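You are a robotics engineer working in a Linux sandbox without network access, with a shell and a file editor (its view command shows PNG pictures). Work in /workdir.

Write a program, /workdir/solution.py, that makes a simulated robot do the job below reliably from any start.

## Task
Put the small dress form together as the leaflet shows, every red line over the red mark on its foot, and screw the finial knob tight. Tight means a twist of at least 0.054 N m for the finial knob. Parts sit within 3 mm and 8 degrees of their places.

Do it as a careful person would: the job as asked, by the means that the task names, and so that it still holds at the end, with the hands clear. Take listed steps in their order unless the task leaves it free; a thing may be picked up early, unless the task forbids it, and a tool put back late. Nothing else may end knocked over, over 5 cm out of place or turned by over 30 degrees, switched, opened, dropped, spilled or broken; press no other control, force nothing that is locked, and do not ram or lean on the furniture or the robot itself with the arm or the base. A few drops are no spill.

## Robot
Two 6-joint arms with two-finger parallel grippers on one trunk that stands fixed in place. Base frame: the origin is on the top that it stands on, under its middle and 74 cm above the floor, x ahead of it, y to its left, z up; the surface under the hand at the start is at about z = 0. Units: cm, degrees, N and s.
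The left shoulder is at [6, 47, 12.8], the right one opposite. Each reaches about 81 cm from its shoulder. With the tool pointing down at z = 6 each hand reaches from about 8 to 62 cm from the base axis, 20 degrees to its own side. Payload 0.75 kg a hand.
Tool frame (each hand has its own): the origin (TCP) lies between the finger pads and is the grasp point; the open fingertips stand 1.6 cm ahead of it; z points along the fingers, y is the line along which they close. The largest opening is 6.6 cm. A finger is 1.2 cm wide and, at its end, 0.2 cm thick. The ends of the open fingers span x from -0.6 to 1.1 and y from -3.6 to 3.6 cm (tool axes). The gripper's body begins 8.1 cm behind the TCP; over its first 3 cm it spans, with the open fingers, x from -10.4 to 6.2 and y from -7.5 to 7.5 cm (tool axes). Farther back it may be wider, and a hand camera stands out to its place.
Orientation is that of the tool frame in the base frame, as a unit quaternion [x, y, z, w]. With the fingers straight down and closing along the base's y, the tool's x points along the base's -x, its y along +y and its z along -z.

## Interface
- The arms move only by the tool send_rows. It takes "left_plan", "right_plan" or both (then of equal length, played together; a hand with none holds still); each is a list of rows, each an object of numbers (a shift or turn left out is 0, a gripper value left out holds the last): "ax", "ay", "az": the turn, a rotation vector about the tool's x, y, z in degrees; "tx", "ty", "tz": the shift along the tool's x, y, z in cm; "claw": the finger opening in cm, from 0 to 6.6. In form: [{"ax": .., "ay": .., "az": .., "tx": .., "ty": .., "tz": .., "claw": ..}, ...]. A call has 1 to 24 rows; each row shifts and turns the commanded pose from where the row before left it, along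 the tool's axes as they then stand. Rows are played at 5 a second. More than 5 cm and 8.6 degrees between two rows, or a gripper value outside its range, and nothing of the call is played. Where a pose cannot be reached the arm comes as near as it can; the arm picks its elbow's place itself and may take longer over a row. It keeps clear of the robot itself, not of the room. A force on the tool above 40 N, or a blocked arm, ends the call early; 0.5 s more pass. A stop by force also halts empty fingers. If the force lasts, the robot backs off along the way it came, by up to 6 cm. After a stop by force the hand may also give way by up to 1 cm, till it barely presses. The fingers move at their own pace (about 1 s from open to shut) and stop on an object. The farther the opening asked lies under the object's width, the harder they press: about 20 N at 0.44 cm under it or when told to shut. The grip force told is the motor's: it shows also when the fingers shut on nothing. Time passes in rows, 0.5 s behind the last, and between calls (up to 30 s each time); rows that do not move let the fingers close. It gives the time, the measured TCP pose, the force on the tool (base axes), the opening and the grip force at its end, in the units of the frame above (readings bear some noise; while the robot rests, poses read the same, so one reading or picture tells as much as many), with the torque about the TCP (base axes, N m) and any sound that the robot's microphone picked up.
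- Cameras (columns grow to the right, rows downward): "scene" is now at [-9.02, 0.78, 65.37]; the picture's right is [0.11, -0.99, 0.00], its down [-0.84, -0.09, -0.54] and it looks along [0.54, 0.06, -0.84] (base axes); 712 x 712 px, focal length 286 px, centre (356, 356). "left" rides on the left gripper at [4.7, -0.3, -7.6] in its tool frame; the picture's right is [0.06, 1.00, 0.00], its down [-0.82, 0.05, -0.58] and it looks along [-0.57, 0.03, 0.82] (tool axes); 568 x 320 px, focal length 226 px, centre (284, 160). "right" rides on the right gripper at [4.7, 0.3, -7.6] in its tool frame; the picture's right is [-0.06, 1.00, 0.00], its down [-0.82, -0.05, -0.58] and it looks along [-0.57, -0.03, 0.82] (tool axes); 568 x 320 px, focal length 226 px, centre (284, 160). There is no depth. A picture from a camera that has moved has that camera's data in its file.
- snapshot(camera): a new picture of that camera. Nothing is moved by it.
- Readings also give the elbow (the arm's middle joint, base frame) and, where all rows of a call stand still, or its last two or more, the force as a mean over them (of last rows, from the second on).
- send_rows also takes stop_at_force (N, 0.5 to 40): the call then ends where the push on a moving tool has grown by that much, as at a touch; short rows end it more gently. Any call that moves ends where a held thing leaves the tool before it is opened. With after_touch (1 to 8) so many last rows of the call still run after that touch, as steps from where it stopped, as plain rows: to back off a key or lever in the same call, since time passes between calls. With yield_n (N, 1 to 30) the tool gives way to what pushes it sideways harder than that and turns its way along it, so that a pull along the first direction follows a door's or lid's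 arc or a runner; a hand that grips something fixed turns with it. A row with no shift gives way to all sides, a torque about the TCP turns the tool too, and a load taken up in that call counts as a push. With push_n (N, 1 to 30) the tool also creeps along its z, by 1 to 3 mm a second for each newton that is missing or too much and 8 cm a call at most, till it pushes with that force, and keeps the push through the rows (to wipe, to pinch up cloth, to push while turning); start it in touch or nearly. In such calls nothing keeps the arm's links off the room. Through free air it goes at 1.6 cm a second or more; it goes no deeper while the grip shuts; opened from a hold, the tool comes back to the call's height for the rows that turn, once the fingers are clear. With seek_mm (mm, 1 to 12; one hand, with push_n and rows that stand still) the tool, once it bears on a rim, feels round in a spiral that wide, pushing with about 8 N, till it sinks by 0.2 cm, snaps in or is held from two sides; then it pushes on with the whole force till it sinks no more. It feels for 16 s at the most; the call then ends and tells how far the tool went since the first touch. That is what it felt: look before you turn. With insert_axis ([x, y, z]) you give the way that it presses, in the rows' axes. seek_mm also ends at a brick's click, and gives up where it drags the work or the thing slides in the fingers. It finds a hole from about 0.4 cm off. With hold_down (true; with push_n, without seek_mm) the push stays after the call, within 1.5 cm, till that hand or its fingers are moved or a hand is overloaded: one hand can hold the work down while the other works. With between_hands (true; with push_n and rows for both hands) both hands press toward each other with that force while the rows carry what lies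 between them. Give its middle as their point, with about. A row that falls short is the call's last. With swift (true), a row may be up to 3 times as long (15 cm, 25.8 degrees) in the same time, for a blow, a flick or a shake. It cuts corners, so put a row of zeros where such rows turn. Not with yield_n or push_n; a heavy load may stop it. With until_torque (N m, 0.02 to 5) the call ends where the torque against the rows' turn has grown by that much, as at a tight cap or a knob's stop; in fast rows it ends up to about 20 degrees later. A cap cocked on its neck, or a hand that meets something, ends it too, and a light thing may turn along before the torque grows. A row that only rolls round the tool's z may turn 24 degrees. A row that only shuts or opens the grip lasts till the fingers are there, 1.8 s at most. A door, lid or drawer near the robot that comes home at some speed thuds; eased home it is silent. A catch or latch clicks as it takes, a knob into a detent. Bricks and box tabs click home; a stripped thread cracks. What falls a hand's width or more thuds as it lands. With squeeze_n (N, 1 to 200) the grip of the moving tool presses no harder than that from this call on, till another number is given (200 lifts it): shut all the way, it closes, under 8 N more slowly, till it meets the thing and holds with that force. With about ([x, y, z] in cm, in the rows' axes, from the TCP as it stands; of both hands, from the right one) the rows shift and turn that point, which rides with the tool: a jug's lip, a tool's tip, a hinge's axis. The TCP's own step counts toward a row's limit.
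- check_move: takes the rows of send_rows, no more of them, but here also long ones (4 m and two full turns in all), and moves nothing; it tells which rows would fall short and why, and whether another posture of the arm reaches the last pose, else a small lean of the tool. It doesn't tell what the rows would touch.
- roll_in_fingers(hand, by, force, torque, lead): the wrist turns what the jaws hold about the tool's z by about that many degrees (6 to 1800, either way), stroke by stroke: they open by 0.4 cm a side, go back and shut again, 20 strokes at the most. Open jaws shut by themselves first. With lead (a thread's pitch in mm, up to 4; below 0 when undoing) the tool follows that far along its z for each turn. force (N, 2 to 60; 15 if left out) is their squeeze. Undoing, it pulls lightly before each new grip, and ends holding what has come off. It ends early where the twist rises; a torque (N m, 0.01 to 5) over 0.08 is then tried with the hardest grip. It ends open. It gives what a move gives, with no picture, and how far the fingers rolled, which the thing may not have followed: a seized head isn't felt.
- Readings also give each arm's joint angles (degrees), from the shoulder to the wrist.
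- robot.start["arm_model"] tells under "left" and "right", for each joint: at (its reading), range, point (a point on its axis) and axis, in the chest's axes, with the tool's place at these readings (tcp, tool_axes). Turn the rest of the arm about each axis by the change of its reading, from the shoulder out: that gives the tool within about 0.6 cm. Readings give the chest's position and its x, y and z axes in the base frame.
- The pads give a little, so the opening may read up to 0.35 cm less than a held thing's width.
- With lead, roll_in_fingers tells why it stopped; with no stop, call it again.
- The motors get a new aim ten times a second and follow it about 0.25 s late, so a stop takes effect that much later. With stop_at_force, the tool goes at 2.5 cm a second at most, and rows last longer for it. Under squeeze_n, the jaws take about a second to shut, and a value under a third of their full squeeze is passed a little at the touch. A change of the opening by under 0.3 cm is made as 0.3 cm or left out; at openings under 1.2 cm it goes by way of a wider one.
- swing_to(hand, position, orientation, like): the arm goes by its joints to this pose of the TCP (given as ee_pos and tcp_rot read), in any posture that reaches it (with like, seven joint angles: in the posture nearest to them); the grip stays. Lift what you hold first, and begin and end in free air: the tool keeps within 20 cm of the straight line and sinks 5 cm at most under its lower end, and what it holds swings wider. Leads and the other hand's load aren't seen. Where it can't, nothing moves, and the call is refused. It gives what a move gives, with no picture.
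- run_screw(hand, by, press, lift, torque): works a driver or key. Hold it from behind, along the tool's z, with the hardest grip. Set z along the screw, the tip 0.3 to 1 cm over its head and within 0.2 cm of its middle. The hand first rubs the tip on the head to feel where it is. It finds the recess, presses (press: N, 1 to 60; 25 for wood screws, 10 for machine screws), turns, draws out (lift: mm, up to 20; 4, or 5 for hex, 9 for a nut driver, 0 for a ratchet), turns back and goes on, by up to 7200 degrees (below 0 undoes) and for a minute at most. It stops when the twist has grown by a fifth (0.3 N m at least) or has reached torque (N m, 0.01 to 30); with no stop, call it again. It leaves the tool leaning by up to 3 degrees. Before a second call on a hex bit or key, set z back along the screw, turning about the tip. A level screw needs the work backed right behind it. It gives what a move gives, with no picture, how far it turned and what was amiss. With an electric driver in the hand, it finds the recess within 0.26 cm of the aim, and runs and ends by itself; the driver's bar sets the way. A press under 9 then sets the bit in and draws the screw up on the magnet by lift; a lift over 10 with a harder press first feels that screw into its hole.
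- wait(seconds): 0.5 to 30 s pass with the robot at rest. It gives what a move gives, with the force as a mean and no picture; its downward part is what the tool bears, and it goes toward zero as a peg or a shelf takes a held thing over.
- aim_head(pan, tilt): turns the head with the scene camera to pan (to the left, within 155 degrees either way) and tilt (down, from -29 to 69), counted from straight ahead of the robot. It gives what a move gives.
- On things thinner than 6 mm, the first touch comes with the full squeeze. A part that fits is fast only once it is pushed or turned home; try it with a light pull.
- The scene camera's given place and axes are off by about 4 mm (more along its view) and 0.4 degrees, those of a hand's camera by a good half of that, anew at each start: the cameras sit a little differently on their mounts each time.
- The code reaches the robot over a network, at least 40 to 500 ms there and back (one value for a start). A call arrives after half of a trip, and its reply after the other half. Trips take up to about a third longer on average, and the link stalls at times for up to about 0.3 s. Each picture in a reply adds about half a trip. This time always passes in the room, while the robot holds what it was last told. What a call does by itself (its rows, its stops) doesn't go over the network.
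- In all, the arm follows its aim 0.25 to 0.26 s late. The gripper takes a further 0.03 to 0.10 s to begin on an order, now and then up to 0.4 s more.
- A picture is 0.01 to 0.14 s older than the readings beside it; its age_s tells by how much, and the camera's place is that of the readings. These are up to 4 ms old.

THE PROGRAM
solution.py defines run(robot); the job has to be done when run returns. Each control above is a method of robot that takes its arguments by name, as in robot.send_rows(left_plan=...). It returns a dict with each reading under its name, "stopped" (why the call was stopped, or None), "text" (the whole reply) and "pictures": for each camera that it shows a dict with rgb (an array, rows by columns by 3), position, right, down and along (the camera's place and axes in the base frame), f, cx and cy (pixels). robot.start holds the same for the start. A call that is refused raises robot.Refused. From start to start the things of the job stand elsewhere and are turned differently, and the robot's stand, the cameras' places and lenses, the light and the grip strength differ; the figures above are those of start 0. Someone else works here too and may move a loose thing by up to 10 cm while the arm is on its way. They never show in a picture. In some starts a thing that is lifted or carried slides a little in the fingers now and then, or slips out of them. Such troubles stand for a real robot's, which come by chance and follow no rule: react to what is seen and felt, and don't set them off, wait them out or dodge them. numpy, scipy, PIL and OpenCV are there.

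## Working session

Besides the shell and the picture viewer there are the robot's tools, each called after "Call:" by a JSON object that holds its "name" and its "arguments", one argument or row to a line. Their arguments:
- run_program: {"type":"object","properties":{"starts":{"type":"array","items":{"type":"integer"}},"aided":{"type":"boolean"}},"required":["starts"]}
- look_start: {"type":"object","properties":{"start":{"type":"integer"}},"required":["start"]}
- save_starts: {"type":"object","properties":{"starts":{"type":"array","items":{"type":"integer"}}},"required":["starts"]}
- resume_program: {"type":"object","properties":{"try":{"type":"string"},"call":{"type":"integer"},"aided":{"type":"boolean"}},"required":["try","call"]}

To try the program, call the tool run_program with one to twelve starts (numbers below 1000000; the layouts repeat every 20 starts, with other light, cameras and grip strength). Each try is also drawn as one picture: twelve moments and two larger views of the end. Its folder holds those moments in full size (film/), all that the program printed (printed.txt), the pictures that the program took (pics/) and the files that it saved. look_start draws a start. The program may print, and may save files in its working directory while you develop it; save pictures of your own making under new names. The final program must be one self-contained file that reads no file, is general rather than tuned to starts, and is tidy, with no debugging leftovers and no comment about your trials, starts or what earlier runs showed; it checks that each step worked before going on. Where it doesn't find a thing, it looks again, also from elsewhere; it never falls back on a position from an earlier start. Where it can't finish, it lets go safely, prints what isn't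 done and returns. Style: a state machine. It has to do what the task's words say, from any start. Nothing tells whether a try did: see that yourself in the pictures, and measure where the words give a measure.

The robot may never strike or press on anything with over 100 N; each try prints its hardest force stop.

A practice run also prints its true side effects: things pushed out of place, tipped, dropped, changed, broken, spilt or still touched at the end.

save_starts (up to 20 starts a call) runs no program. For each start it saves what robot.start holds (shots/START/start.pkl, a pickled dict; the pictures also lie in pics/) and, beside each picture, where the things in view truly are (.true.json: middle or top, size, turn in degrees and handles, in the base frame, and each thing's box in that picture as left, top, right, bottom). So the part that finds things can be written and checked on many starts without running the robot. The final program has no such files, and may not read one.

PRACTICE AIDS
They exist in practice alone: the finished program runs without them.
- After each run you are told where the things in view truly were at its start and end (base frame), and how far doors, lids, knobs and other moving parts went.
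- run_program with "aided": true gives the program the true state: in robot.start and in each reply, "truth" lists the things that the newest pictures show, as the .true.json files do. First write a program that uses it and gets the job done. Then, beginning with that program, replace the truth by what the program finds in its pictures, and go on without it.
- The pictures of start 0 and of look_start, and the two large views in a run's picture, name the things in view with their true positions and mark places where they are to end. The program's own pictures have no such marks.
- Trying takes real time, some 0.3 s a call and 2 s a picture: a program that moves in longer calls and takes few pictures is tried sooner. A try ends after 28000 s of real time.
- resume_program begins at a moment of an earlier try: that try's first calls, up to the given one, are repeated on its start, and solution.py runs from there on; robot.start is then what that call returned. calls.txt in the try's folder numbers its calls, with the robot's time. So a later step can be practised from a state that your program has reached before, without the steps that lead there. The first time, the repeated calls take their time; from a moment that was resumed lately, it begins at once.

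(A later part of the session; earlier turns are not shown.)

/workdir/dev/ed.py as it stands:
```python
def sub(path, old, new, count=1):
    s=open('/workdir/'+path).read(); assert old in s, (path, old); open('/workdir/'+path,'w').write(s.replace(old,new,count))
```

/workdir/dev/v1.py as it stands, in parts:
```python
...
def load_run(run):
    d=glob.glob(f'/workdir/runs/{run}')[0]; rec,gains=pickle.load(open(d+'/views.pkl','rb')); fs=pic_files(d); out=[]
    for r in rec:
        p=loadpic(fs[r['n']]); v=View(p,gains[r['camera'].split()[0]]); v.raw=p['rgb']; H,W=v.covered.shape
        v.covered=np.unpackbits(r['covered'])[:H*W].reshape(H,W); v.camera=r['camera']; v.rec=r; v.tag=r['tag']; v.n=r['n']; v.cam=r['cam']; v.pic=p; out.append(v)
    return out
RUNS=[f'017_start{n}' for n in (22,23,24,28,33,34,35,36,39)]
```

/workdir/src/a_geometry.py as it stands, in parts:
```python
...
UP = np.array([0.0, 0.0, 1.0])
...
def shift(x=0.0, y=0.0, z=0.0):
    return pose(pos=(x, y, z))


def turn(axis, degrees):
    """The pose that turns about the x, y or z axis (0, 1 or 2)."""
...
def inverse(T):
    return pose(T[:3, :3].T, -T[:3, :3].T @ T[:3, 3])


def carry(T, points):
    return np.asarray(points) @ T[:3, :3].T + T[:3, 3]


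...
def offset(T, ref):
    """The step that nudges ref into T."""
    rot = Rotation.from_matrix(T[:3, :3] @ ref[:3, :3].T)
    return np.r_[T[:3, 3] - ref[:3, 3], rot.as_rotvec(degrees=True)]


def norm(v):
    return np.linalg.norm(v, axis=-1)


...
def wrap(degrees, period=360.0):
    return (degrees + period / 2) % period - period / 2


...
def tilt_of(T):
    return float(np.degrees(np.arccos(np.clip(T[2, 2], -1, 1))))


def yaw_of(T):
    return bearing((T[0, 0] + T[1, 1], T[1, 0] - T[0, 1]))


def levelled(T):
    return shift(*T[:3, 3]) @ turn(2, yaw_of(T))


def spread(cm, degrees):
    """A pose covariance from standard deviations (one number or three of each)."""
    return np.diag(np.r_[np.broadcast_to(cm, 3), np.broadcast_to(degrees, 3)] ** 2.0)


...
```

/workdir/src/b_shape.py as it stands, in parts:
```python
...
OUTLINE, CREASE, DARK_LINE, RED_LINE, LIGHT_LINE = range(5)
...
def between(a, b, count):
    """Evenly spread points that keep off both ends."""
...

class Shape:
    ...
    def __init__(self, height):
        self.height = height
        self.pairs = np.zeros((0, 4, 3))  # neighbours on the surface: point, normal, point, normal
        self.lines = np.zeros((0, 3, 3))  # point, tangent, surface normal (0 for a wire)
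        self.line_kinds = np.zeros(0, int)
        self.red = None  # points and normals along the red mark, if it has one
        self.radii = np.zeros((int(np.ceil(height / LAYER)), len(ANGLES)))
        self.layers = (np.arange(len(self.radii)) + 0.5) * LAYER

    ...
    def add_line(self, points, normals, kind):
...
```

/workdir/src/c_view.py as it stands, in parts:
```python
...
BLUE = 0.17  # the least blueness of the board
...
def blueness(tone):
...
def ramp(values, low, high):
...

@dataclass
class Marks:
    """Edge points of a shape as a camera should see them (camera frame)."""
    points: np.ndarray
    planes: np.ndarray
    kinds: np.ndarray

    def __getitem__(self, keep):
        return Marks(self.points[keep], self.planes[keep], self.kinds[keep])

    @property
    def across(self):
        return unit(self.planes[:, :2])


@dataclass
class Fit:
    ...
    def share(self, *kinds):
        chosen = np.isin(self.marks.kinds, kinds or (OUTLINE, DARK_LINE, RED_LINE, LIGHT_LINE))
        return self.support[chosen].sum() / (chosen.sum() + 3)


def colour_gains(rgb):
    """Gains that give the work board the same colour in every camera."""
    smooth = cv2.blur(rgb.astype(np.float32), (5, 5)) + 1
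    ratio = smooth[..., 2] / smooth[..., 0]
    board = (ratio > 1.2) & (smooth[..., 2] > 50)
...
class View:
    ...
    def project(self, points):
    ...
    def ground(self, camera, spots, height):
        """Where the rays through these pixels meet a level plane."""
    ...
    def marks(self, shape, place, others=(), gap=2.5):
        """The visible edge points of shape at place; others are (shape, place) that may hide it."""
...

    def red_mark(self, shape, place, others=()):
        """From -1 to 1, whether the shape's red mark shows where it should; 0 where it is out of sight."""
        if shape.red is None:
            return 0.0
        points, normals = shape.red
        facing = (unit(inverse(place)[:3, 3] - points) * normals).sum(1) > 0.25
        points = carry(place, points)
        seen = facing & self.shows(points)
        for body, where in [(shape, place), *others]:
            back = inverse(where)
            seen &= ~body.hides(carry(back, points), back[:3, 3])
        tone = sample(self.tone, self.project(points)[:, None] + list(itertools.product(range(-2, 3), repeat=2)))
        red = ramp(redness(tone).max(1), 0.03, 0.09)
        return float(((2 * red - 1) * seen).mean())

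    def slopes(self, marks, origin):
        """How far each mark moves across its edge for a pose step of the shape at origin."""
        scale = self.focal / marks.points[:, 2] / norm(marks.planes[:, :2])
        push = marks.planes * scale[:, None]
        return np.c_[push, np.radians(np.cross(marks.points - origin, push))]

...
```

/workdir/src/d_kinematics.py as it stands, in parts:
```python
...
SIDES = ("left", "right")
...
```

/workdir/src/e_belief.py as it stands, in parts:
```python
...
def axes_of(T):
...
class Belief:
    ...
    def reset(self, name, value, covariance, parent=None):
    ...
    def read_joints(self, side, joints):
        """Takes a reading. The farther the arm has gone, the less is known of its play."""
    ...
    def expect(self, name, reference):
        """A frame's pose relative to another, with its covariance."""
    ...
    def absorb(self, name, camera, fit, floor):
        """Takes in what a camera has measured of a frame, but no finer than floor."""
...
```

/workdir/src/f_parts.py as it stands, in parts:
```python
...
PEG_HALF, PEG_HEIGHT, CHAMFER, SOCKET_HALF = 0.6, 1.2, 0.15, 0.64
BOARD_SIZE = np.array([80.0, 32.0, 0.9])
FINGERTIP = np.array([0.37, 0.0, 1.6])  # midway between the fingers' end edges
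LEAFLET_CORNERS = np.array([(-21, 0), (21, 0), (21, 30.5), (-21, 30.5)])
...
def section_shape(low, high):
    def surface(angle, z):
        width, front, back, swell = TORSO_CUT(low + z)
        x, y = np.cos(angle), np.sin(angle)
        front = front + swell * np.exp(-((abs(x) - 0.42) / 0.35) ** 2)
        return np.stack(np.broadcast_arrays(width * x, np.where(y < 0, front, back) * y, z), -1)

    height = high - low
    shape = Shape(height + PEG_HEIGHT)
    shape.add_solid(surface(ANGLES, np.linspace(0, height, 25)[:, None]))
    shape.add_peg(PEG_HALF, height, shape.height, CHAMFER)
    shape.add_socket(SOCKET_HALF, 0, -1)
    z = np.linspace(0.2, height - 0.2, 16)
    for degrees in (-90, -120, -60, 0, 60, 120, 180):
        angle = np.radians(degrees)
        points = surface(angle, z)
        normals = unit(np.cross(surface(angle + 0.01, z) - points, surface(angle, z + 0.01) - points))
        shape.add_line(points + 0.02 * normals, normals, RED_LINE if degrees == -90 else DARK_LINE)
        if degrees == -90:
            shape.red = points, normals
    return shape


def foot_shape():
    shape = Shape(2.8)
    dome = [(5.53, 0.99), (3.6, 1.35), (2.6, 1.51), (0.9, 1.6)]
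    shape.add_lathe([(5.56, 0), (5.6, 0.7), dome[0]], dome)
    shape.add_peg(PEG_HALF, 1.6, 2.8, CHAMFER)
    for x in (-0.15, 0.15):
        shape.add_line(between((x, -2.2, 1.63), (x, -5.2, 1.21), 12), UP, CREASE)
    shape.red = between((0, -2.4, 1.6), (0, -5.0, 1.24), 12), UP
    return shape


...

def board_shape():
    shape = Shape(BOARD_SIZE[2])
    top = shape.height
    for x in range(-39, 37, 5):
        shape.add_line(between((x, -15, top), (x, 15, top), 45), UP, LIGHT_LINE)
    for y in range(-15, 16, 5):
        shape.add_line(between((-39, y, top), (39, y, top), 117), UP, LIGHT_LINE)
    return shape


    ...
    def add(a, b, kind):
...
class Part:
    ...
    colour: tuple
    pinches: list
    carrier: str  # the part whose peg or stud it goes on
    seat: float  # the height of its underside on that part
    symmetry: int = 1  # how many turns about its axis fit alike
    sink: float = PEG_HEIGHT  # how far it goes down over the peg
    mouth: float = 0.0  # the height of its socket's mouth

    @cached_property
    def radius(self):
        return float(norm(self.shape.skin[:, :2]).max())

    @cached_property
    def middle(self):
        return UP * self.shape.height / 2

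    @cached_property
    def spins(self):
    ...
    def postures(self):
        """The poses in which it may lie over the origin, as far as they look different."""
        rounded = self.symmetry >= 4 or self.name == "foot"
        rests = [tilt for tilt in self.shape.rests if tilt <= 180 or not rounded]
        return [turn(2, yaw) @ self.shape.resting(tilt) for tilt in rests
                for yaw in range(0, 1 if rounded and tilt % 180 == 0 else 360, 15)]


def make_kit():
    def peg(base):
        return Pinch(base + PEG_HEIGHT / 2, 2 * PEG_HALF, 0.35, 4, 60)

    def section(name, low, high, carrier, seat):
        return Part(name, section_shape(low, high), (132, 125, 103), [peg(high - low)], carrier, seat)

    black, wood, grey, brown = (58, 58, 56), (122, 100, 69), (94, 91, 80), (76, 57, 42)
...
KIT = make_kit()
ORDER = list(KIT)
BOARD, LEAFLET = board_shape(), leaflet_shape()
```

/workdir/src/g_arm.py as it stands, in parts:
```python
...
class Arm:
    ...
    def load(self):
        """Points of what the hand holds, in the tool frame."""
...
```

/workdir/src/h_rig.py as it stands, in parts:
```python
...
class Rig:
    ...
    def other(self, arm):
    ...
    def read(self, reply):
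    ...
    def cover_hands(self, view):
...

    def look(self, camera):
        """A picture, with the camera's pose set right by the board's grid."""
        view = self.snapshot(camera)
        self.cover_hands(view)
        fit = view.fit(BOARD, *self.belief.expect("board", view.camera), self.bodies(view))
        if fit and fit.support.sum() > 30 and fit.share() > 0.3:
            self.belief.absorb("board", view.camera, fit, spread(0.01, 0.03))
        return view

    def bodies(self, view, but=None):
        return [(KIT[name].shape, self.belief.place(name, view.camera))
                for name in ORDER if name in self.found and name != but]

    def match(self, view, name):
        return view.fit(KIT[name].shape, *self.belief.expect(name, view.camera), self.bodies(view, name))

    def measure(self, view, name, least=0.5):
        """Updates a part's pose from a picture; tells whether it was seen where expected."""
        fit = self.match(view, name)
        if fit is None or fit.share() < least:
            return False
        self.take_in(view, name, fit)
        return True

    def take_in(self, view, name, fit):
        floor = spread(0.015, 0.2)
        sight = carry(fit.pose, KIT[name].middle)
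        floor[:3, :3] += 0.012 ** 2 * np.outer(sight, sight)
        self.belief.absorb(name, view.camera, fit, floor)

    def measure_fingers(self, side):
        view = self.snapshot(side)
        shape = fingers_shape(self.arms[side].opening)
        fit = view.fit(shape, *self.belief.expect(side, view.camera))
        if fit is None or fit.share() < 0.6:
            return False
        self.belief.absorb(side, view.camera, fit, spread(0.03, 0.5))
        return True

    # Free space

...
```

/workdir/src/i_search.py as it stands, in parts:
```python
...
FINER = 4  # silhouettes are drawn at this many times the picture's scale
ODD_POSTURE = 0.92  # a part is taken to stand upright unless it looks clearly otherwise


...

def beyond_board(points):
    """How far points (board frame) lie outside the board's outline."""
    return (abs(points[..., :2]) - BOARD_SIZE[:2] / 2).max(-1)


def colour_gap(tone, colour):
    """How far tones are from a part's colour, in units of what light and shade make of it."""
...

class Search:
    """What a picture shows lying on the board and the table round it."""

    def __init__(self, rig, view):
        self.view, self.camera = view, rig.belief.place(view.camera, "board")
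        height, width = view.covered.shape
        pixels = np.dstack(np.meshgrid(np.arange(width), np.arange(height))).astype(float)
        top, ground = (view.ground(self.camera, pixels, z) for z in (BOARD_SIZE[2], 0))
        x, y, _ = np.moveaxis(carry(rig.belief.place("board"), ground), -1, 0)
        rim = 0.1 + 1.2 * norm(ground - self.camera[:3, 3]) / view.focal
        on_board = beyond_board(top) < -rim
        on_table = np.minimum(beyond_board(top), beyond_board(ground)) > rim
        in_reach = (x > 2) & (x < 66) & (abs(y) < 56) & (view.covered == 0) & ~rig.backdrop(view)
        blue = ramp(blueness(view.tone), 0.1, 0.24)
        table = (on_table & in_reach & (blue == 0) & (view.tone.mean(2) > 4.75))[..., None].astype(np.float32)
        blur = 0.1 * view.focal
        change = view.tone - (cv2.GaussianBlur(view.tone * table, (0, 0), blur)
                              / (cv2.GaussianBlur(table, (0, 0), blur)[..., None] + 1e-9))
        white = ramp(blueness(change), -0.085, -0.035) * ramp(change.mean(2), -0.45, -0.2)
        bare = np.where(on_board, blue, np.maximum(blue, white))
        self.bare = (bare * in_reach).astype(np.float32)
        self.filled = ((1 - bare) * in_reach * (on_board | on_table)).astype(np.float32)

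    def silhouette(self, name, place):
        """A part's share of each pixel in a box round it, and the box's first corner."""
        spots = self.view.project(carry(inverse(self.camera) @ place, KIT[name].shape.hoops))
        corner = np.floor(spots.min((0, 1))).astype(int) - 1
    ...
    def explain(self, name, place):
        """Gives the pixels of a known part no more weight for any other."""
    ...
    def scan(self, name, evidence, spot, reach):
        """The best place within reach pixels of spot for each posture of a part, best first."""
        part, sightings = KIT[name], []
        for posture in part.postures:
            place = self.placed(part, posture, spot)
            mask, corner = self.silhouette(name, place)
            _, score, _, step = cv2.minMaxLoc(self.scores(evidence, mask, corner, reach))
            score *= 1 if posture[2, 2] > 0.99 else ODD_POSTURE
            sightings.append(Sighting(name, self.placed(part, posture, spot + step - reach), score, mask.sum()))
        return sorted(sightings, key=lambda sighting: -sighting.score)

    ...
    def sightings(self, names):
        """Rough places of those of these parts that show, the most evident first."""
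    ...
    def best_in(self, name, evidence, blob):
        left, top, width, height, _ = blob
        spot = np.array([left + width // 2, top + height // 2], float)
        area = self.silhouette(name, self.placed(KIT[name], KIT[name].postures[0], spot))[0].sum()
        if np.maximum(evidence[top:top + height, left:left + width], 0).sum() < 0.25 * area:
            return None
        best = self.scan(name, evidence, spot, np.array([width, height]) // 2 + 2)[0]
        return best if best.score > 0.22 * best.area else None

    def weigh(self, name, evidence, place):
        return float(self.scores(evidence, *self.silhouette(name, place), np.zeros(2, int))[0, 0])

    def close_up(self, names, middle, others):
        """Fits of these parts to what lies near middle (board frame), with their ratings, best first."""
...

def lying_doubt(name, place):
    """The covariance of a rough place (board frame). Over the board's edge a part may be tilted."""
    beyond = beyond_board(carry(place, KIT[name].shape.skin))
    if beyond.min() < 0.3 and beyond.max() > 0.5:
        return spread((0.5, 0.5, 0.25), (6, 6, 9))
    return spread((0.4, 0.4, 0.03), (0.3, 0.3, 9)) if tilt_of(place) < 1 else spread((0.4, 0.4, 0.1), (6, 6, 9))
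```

View /workdir/pics/a.png

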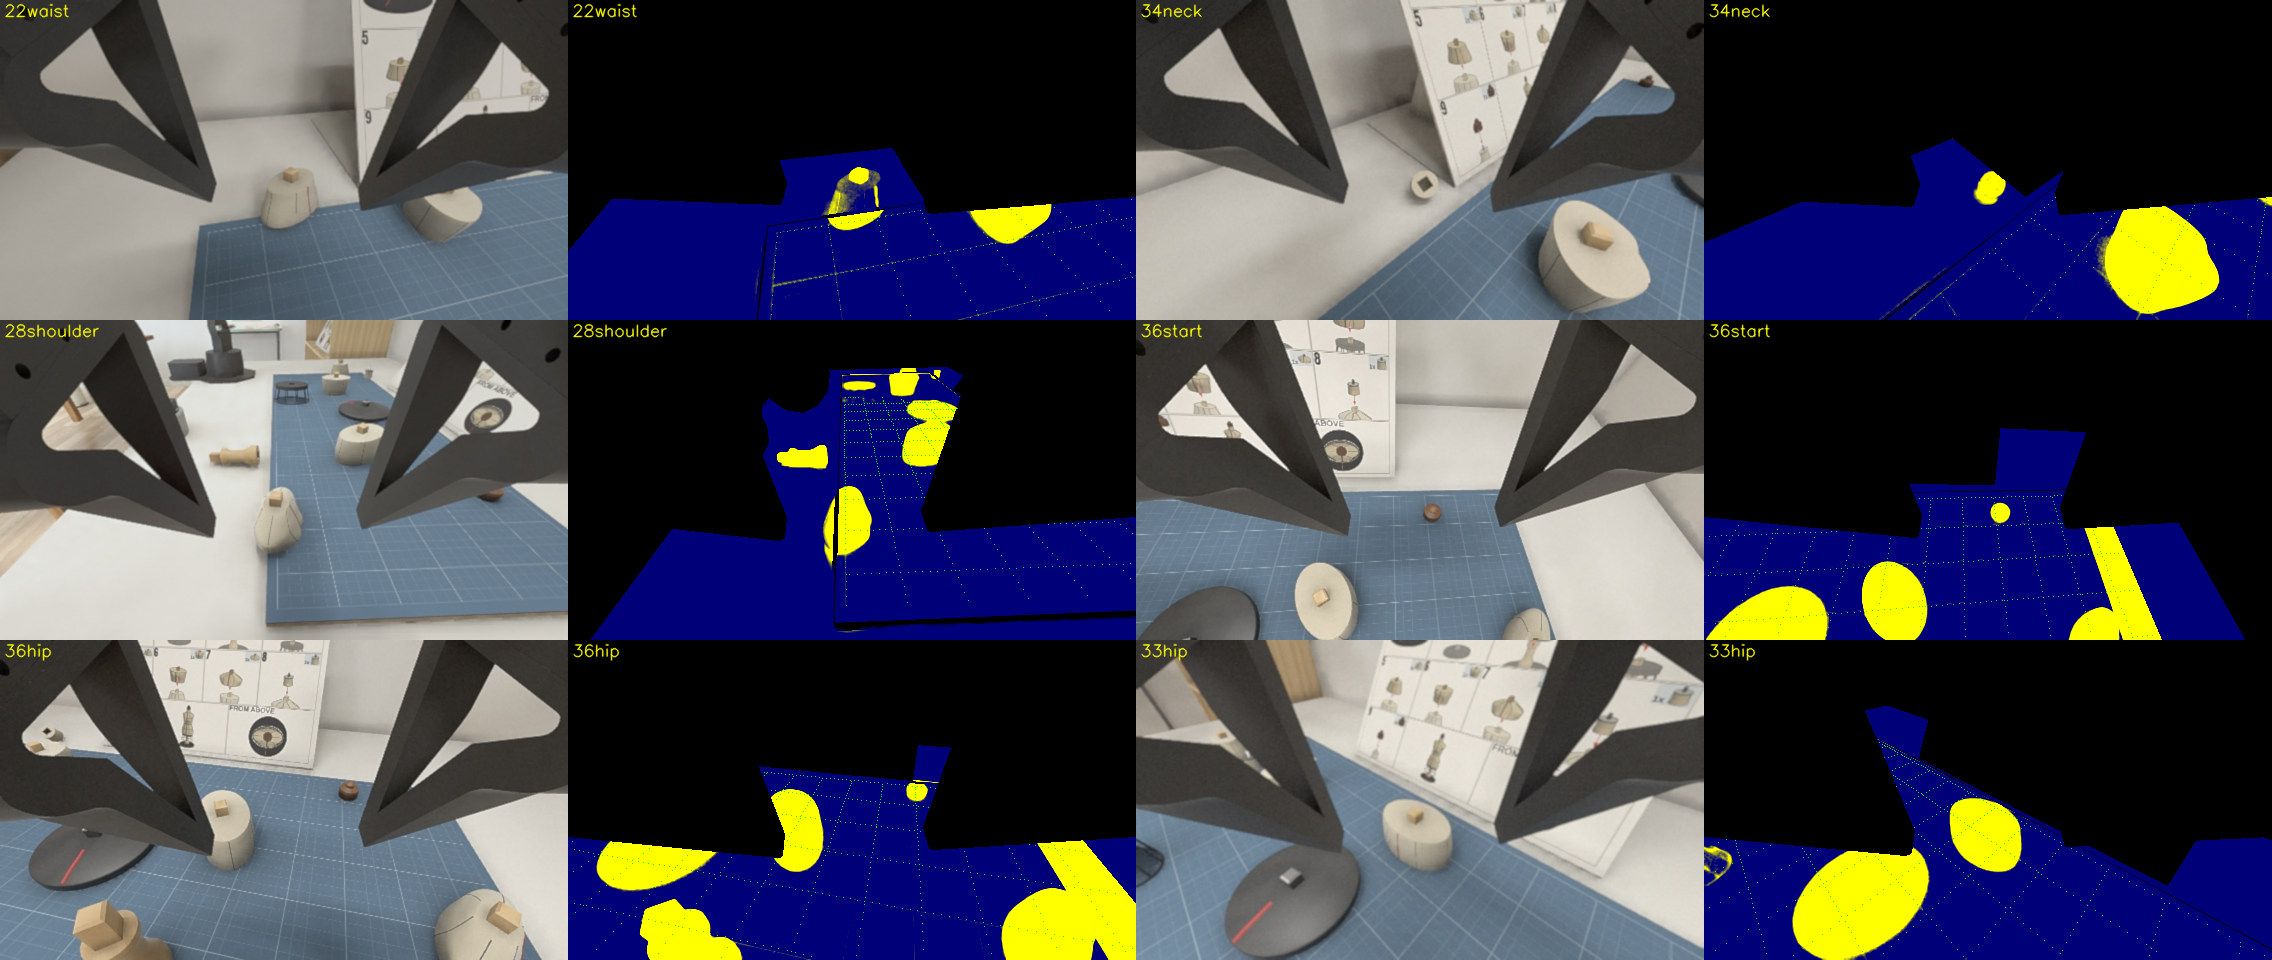

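```bash
cd /workdir; python - <<'E'
exec(open('/workdir/dev/ed.py').read())
import re
def cut(path,a,b):
    s=open('/workdir/'+path).read(); i=s.index(a); j=s.index(b,i); open('/workdir/'+path,'w').write(s[:i]+s[j:])
cut('src/c_view.py','    def red_mark(','    def slopes(')
sub('src/b_shape.py','''        self.red = None  # points and normals along the red mark, if it has one
''','')
sub('src/f_parts.py','''        if degrees == -90:
            shape.red = points, normals
''','')
sub('src/f_parts.py','''    for x in (-0.15, 0.15):
        shape.add_line(between((x, -2.2, 1.63), (x, -5.2, 1.21), 12), UP, CREASE)
    shape.red = between((0, -2.4, 1.6), (0, -5.0, 1.24), 12), UP
''','''    for x in (-0.15, 0, 0.15):
        shape.add_line(between((x, -2.2, 1.63), (x, -5.2, 1.21), 12), UP, CREASE if x else RED_LINE)
''')
cut('src/f_parts.py','''    @cached_property
    def spins''','''    @cached_property
    def postures''')
sub('src/f_parts.py','''                for yaw in range(0, 1 if rounded and tilt % 180 == 0 else 360, 15)]
''','''                for yaw in range(0, 1 if rounded and tilt % 180 == 0 else 360, 15)]

    def spins(self, place):
        """The turns about its axis that only its peg, socket or red mark tell apart."""
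        if self.name == "foot":
            return range(0, 360, 15)
        if self.name == "column" or self.name == "neck" and tilt_of(place) > 45:
            return range(0, 90, 18)
        return range(0, 360 // self.symmetry, 180)
''')
sub('src/c_view.py','''        return self.support[chosen].sum() / (chosen.sum() + 3)
''','''        return self.support[chosen].sum() / (chosen.sum() + 3)

    @property
    def red_mark(self):
        """Above 0 where the red mark shows as it should, below 0 where it is missed."""
        return float(np.clip((self.support[self.marks.kinds == RED_LINE] - 0.2).sum() / 10, -0.2, 0.3))
''')
sub('src/i_search.py','''        table = (on_table & in_reach & (blue == 0) & (view.tone.mean(2) > 4.75))[..., None].astype(np.float32)
        blur = 0.1 * view.focal
        change = view.tone - (cv2.GaussianBlur(view.tone * table, (0, 0), blur)
                              / (cv2.GaussianBlur(table, (0, 0), blur)[..., None] + 1e-9))
        white = ramp(blueness(change), -0.085, -0.035) * ramp(change.mean(2), -0.45, -0.2)
        bare = np.where(on_board, blue, np.maximum(blue, white))
''','''        bare = np.where(on_board, blue, np.maximum(blue, table_likeness(view, on_table & in_reach)))
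''')
sub('src/i_search.py','''class Search:''','''def table_likeness(view, region):
    """From 0 to 1, how much each pixel looks like the white table top round it."""
    white = region & (abs(blueness(view.tone)) < 0.15) & (view.tone.mean(2) > 4.75)
    if white.any():
        white &= blueness(view.tone) > np.median(blueness(view.tone)[white]) - 0.03
    weights, size = white.astype(np.float32), (81, 81)
    change = view.tone - cv2.blur(view.tone * weights[..., None], size) / (cv2.blur(weights, size)[..., None] + 1e-6)
    return ramp(blueness(change), -0.085, -0.035) * ramp(change.mean(2), -0.45, -0.2)


class Search:''')
cut('src/i_search.py','    def weigh(self','def lying_doubt')
sub('src/i_search.py','def lying_doubt','''    def close_up(self, names, middle):
        """Fits of these parts to what lies near middle (board frame), the best rated first."""
        view, back = self.view, inverse(self.camera)
        middle = carry(back, middle)
        spot, reach = view.project(middle), np.full(2, int(2.2 * view.focal / middle[2]))
        evidence = {name: self.evidence(name) for name in names}
        options = sorted((sighting for name in names for sighting in self.scan(name, evidence[name], spot, reach)),
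                         key=lambda sighting: -sighting.score)
        top, chosen, matches = options[0].score, [], []
        for option in options:
            kin = [other.place[:3, 2] @ option.place[:3, 2] for other in chosen if other.name == option.name]
            if option.score > max(0.7 * top, 0.2 * option.area) and len(kin) < 6 and max(kin, default=0) < 0.93:
                chosen.append(option)
        for option in chosen:
            name, part = option.name, KIT[option.name]
            doubt = lying_doubt(name, option.place)
            for angle in part.spins(option.place):
                start = option.place @ turn(2, angle)
                fit = view.fit(part.shape, back @ start, axes_of(back) @ doubt @ axes_of(back).T, self.known)
                if fit:
                    region = self.scores(evidence[name], *self.silhouette(name, self.camera @ fit.pose), 0 * reach)
                    rating = region.item() / top + fit.share(*SURFACE_KINDS) + fit.red_mark - oddness(start)
                    matches.append(Match(name, start, doubt, fit, rating))
        return sorted(matches, key=lambda match: -match.rating)

    def standing(self, name, place):
        """Whether a part is seen at its place: True, False, or None where the picture can't tell."""
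        mask, corner = self.silhouette(name, place)
        middle = carry(inverse(self.camera) @ place, KIT[name].middle)
        if middle[2] < 6:
            return None
        centimetre = self.view.focal / middle[2]
        reach = np.full(2, int(3 * centimetre))
        scores = self.scores(self.evidence(name), mask, corner, reach) / (mask.sum() + 1)
        here, (_, best, _, step) = scores[tuple(reach)], cv2.minMaxLoc(scores)
        if here < -0.35 or best > max(here + 0.3, 0.3) and norm(step - reach) > 1.2 * centimetre:
            return False
        return True if here > 0.35 else None


def oddness(place):
    """A part is taken to stand upright unless it looks clearly otherwise."""
    return 0.08 * (tilt_of(place) > 45)


def lying_doubt''')
sub('src/i_search.py','''return best if best.score > 0.22 * best.area else None

''','''return best if best.score > 0.22 * best.area else None

''')
sub('src/i_search.py','''ODD_POSTURE = 0.92  # a part is taken to stand upright unless it looks clearly otherwise
''','''SURFACE_KINDS = (OUTLINE, CREASE, DARK_LINE, RED_LINE)
''')
sub('src/i_search.py','''score *= 1 if posture[2, 2] > 0.99 else ODD_POSTURE''','''score *= 1 - oddness(posture)''')
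sub('src/i_search.py','''def beyond_board(points):
    """How far points (board frame) lie outside the board's outline."""
    return (abs(points[..., :2]) - BOARD_SIZE[:2] / 2).max(-1)
''','''@dataclass
class Match:
    name: str
    start: np.ndarray  # the rough place that the fit began at
    doubt: np.ndarray
    fit: Fit
    rating: float

    def differs(self, other):
        """Whether the other is more than the same pose again."""
        change = inverse(self.fit.pose) @ other.fit.pose
        symmetry = KIT[self.name].symmetry
        turned = symmetry < 4 and abs(wrap(yaw_of(change), 360 / symmetry)) > 30
        return other.name != self.name or tilt_of(change) > 25 or turned
''')
sub('src/f_parts.py','''def board_shape():''','''def beyond_board(points):
    """How far points (board frame) lie outside the board's outline."""
    return (abs(points[..., :2]) - BOARD_SIZE[:2] / 2).max(-1)


def board_shape():''')
sub('src/i_search.py','''    def __init__(self, rig, view):
''','''    def __init__(self, rig, view, known):
''')
sub('src/i_search.py','''(on_board | on_table)).astype(np.float32)
''','''(on_board | on_table)).astype(np.float32)
        self.known = [(KIT[name].shape, rig.belief.place(name, view.camera)) for name in known]
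        for name in known:
            self.explain(name, rig.belief.place(name, "board"))
''')
sub('src/i_search.py','''    """What a picture shows lying on the board and the table round it."""''','''    """What a picture shows lying on the board and the table round it, besides the known parts."""''')
# rig: grid lock with the check of its square, board and leaflet
cut('src/h_rig.py','    def look(self, camera):','    def bodies(')
sub('src/h_rig.py','    def bodies(','''    def look(self, camera):
        """A picture; a hand camera's pose is set right by the board's grid."""
        view = self.snapshot(camera)
        if camera in SIDES:
            self.cover_hands(view)
            view.on_grid = self.read_grid(view)
        return view

    def read_grid(self, view, least=0.3):
        """Fits the grid; the board's blue outline tells which of its squares is which."""
        expected, covariance = self.belief.expect("board", view.camera)
        fit = view.fit(BOARD, expected, covariance, self.bodies(view))
        if fit is None or fit.support.sum() < 30 or fit.share() < least:
            return False
        rows, columns = 8 * np.argwhere(view.covered[::8, ::8] == 0).T
        blue = blueness(view.tone[rows, columns]) > BLUE

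        def unlikeliness(place):
            inside = beyond_board(view.ground(inverse(place), np.c_[columns, rows], BOARD_SIZE[2])) < 0
            step = offset(place, expected)
            return 0.3 * (inside != blue).sum() + 0.5 * step @ np.linalg.solve(covariance, step)

        squares = itertools.product((0, -GRID, GRID), repeat=2)
        place = min((fit.pose @ shift(x, y) for x, y in squares), key=unlikeliness)
        if norm(offset(place, fit.pose)) > 1:
            fit = view.fit(BOARD, place, covariance / 25, self.bodies(view))
        if fit:
            self.belief.absorb("board", view.camera, fit, spread(0.01, 0.03))
        return fit is not None

    def find_board(self, view):
        blue = cv2.morphologyEx((blueness(view.tone) > BLUE).astype(np.uint8), cv2.MORPH_OPEN, np.ones((3, 3)))
        outlines = cv2.findContours(blue, cv2.RETR_EXTERNAL, cv2.CHAIN_APPROX_NONE)[0]
        if not outlines:
            return False
        outline = view.ground(view.told, max(outlines, key=cv2.contourArea)[:, 0], BOARD_SIZE[2])
        middle, size, angle = cv2.minAreaRect(outline[:, :2].astype(np.float32))
        if abs(np.sort(size)[::-1] - BOARD_SIZE[:2]).max() > 4:
            return False
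        yaw = wrap(angle + 90 * (size[0] > size[1]), 180) - 90
        self.belief.reset(view.camera, view.told, spread(0.45, 0.4))
        self.belief.reset("board", shift(*middle) @ turn(2, yaw), spread((0.7, 0.7, 0.01), (0.05, 0.05, 1)))
        return self.read_grid(view, 0.18)

    def find_leaflet(self, view):
        """Looks for it behind the board. If it isn't made out, it is taken to stand right at the edge."""
        board, back = self.belief.place("board"), inverse(self.belief.place(view.camera))
        edge = board @ shift(y=BOARD_SIZE[1] / 2)
        doubt = axes_of(back) @ spread((1, 1.2, 0.3), (0.5, 0.5, 3)) @ axes_of(back).T
        fits = [view.fit(LEAFLET, back @ edge @ shift(x, y), doubt) for x in range(-15, 16, 3) for y in (1, 3.5, 6, 8.5)]
        fit = max(filter(None, fits), key=lambda fit: fit.share(DARK_LINE, CREASE), default=None)
        seen = fit is not None and fit.share(DARK_LINE, CREASE) > 0.3
        place = levelled(inverse(back) @ fit.pose) if seen else edge
        place[2, 3] = 0
        self.belief.reset("leaflet", place, spread(0.5, 0.5))
        return seen

    def bodies(''')
sub('src/f_parts.py','''BOARD_SIZE = np.array([80.0, 32.0, 0.9])
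''','''BOARD_SIZE, GRID = np.array([80.0, 32.0, 0.9]), 5
''')
sub('src/f_parts.py','range(-39, 37, 5)','range(-39, 37, GRID)')
sub('src/f_parts.py','range(-15, 16, 5)','range(-15, 16, GRID)')
E
cat > dev/v8.py <<'E'
exec(open('/workdir/dev/v1.py').read())
class Fake:
    Refused=KeyError
    def __init__(s,run): s.start=pickle.load(open(f'/workdir/runs/{run}/start.pkl','rb')); s.next=None
    def snapshot(s,camera): return {'pictures':{camera:s.next.pic}}
def look(rig,v):
    rig.robot.next=v
    for sd,j in v.rec['joints'].items(): rig.belief.read_joints(sd,j)
    return rig.look(v.camera.split()[0])
def name_of(T,name,tr):
    m=carry(T,KIT[name].middle); n=min((n for n in tr if n in KIT),key=lambda n:norm(m[:2]-tr[n]['centre'][:2])); return n
for r in RUNS:
    vs=load_run(r); rig=Rig(Fake(r)); B=rig.belief
    for v in vs[:2]: rig.robot.next=v; ok=rig.measure_fingers(v.camera.split()[0]); assert ok
    sc=look(rig,vs[4]); ok=rig.find_board(sc),rig.find_leaflet(sc); tr=vs[4].rec['truth']
    o=[]
    for v in vs[2:4]: w=look(rig,v); o.append((w.on_grid,offset(B.place(w.camera,'board'),inverse(v.rec['board'])@v.cam)[:3]))
    print(r[-2:],ok,o)
    found=Search(rig,sc,[]).sightings(ORDER); near={name_of(B.place('board')@s.place,s.name,tr):s for s in found}
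    for s in found: B.reset(s.name,s.place,lying_doubt(s.name,s.place),'board'); rig.found.add(s.name)
    line=[]
    for v in vs[5:]:
        if v.tag=='scene2':
            w=look(rig,v); S=Search(rig,w,[]); st={n:S.standing(n,B.place(n,'board')) for n in ORDER}; line.append('scene2:'+','.join(f'{n[:4]}={x}' for n,x in st.items() if x is not True)); continue
        w=look(rig,v); s=near[v.tag]; t=v.rec['truth'][v.tag]
        S=Search(rig,w,[]); bad=[n for n in ORDER if S.standing(n,B.place(n,'board')) is False]
        ms=Search(rig,w,rig.found-{s.name}).close_up(ORDER,carry(s.place,KIT[s.name].middle))
        if not ms: line.append(v.tag[:4]+' NONE'); continue
        m=ms[0]; lead=m.rating-max([x.rating for x in ms if m.differs(x)],default=0); T=B.place(w.camera)@m.fit.pose; dy=wrap(yaw_of(T)-t['yaw'],360/KIT[m.name].symmetry)
        good=m.name==v.tag and abs(tilt_of(T)-t['tilt'])<6 and (abs(dy)<6 or t['tilt']>20 or m.name in('neck','knob'))
        line.append(f"{v.tag[:4]} {lead:.2f}/{m.fit.share(*SURFACE_KINDS):.2f}"+('' if good else f' WRONG {m.name} t{tilt_of(T):.0f} y{dy:.0f}')+('' if w.on_grid else ' nogrid')+(f' moved{bad}' if bad else ''))
        if m.name==s.name: B.reset(m.name,m.start,m.doubt,'board'); rig.take_in(w,m.name,m.fit)
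    print('   ',' | '.join(line))
E
python dev/v8.py
```

```text
22 (True, np.True_) [(True, array([ 0.07, -0.01,  0.  ])), (True, array([-0.01,  0.  , -0.  ]))]
    wais 0.38/0.66 | neck 0.16/0.72 | bust 0.24/0.75 | scene2:wais=None | shou 0.22/0.57 | knob 0.16/0.78 | hip 0.06/0.74 | hem  0.75/0.72 | colu 0.63/0.83 | foot 0.57/0.78 | scene2:foot=None,hip=None
23 (True, np.True_) [(True, array([ 0.17,  0.06, -0.01])), (True, array([-0.03,  0.01, -0.04]))]
    neck 0.21/0.80 | wais 0.42/0.82 | hem  0.82/0.79 | bust 0.22/0.77 | foot 0.56/0.81 | scene2:wais=None,neck=None | shou 0.43/0.71 | knob 0.23/0.82 | hip 0.34/0.82 | colu 0.58/0.83 | scene2:shou=None,knob=None
24 (True, np.True_) [(True, array([ 0.02,  0.01, -0.01])), (True, array([-0.14, -0.01,  0.02]))]
    neck 0.16/0.79 | wais 0.45/0.79 | bust 0.41/0.87 | hem  0.64/0.75 | foot 0.55/0.81 moved['bust'] | scene2:bust=False | shou 0.32/0.67 moved['bust'] | knob 0.35/0.80 moved['bust'] | colu 0.89/0.90 | hip 0.31/0.82 moved['bust'] | scene2:bust=False
28 (True, np.True_) [(True, array([ 0.03, -0.03,  0.  ])), (True, array([-0.08, -0.04, -0.06]))]
    wais 0.36/0.70 | neck 0.14/0.70 | bust 0.34/0.80 | hem  0.56/0.64 | foot 0.52/0.83 | scene2:neck=None | shou 0.28/0.60 moved['waist'] | knob 0.25/0.84 | hip 0.32/0.79 | colu 0.82/0.87 | scene2:shou=None
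33 (True, np.True_) [(True, array([0.06, 0.05, 0.02])), (True, array([-0.01, -0.03, -0.01]))]
    wais 0.42/0.78 | neck 0.11/0.72 | hem  0.78/0.72 | bust 0.25/0.79 | scene2:neck=None | knob 0.16/0.79 | shou 0.44/0.67 | hip 0.37/0.74 | colu 0.77/0.83 | foot 0.57/0.82 | scene2:knob=None
34 (True, np.True_) [(True, array([0.  , 0.  , 0.01])), (True, array([-0.14, -0.  , -0.07]))]
    wais 0.33/0.78 | neck 0.02/0.45 WRONG neck t149 y34 | bust 0.17/0.74 | hem  0.82/0.72 | scene2:wais=None | knob 0.19/0.84 | shou 0.45/0.68 | hip 0.13/0.79 | colu 0.59/0.82 | foot 0.48/0.81 | scene2:hip=None
35 (True, np.True_) [(True, array([ 0.06, -0.01,  0.09])), (True, array([-0.07,  0.07,  0.01]))]
    neck 0.16/0.76 | wais 0.15/0.76 | bust 0.39/0.77 | hem  0.83/0.78 | hip 0.40/0.79 | scene2:bust=None | knob 0.17/0.77 | shou 0.22/0.56 | foot 0.50/0.80 | colu 0.67/0.85 | scene2:knob=None
36 (True, np.True_) [(True, array([ 0.04, -0.02,  0.05])), (True, array([ 4.88, -1.1 , -0.19]))]
    neck 0.24/0.76 | wais 0.21/0.76 | bust 0.39/0.81 | hem  0.48/0.64 | scene2:neck=None | shou 0.27/0.72 | knob 0.16/0.82 | hip 0.07/0.82 | colu 0.57/0.85 | foot 0.09/0.81 | scene2:hip=None,knob=None
39 (True, np.True_) [(True, array([ 0.06, -0.04,  0.03])), (True, array([-0.06, -0.04, -0.  ]))]
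    neck 0.19/0.75 | wais 0.40/0.76 | bust 0.31/0.82 | colu 0.62/0.82 | scene2:wais=None,neck=None | knob 0.24/0.84 | shou 0.42/0.71 moved['neck'] | hip 0.12/0.80 moved['neck'] | hem  0.74/0.73 | foot 0.48/0.81 moved['neck'] | scene2:hip=None
```

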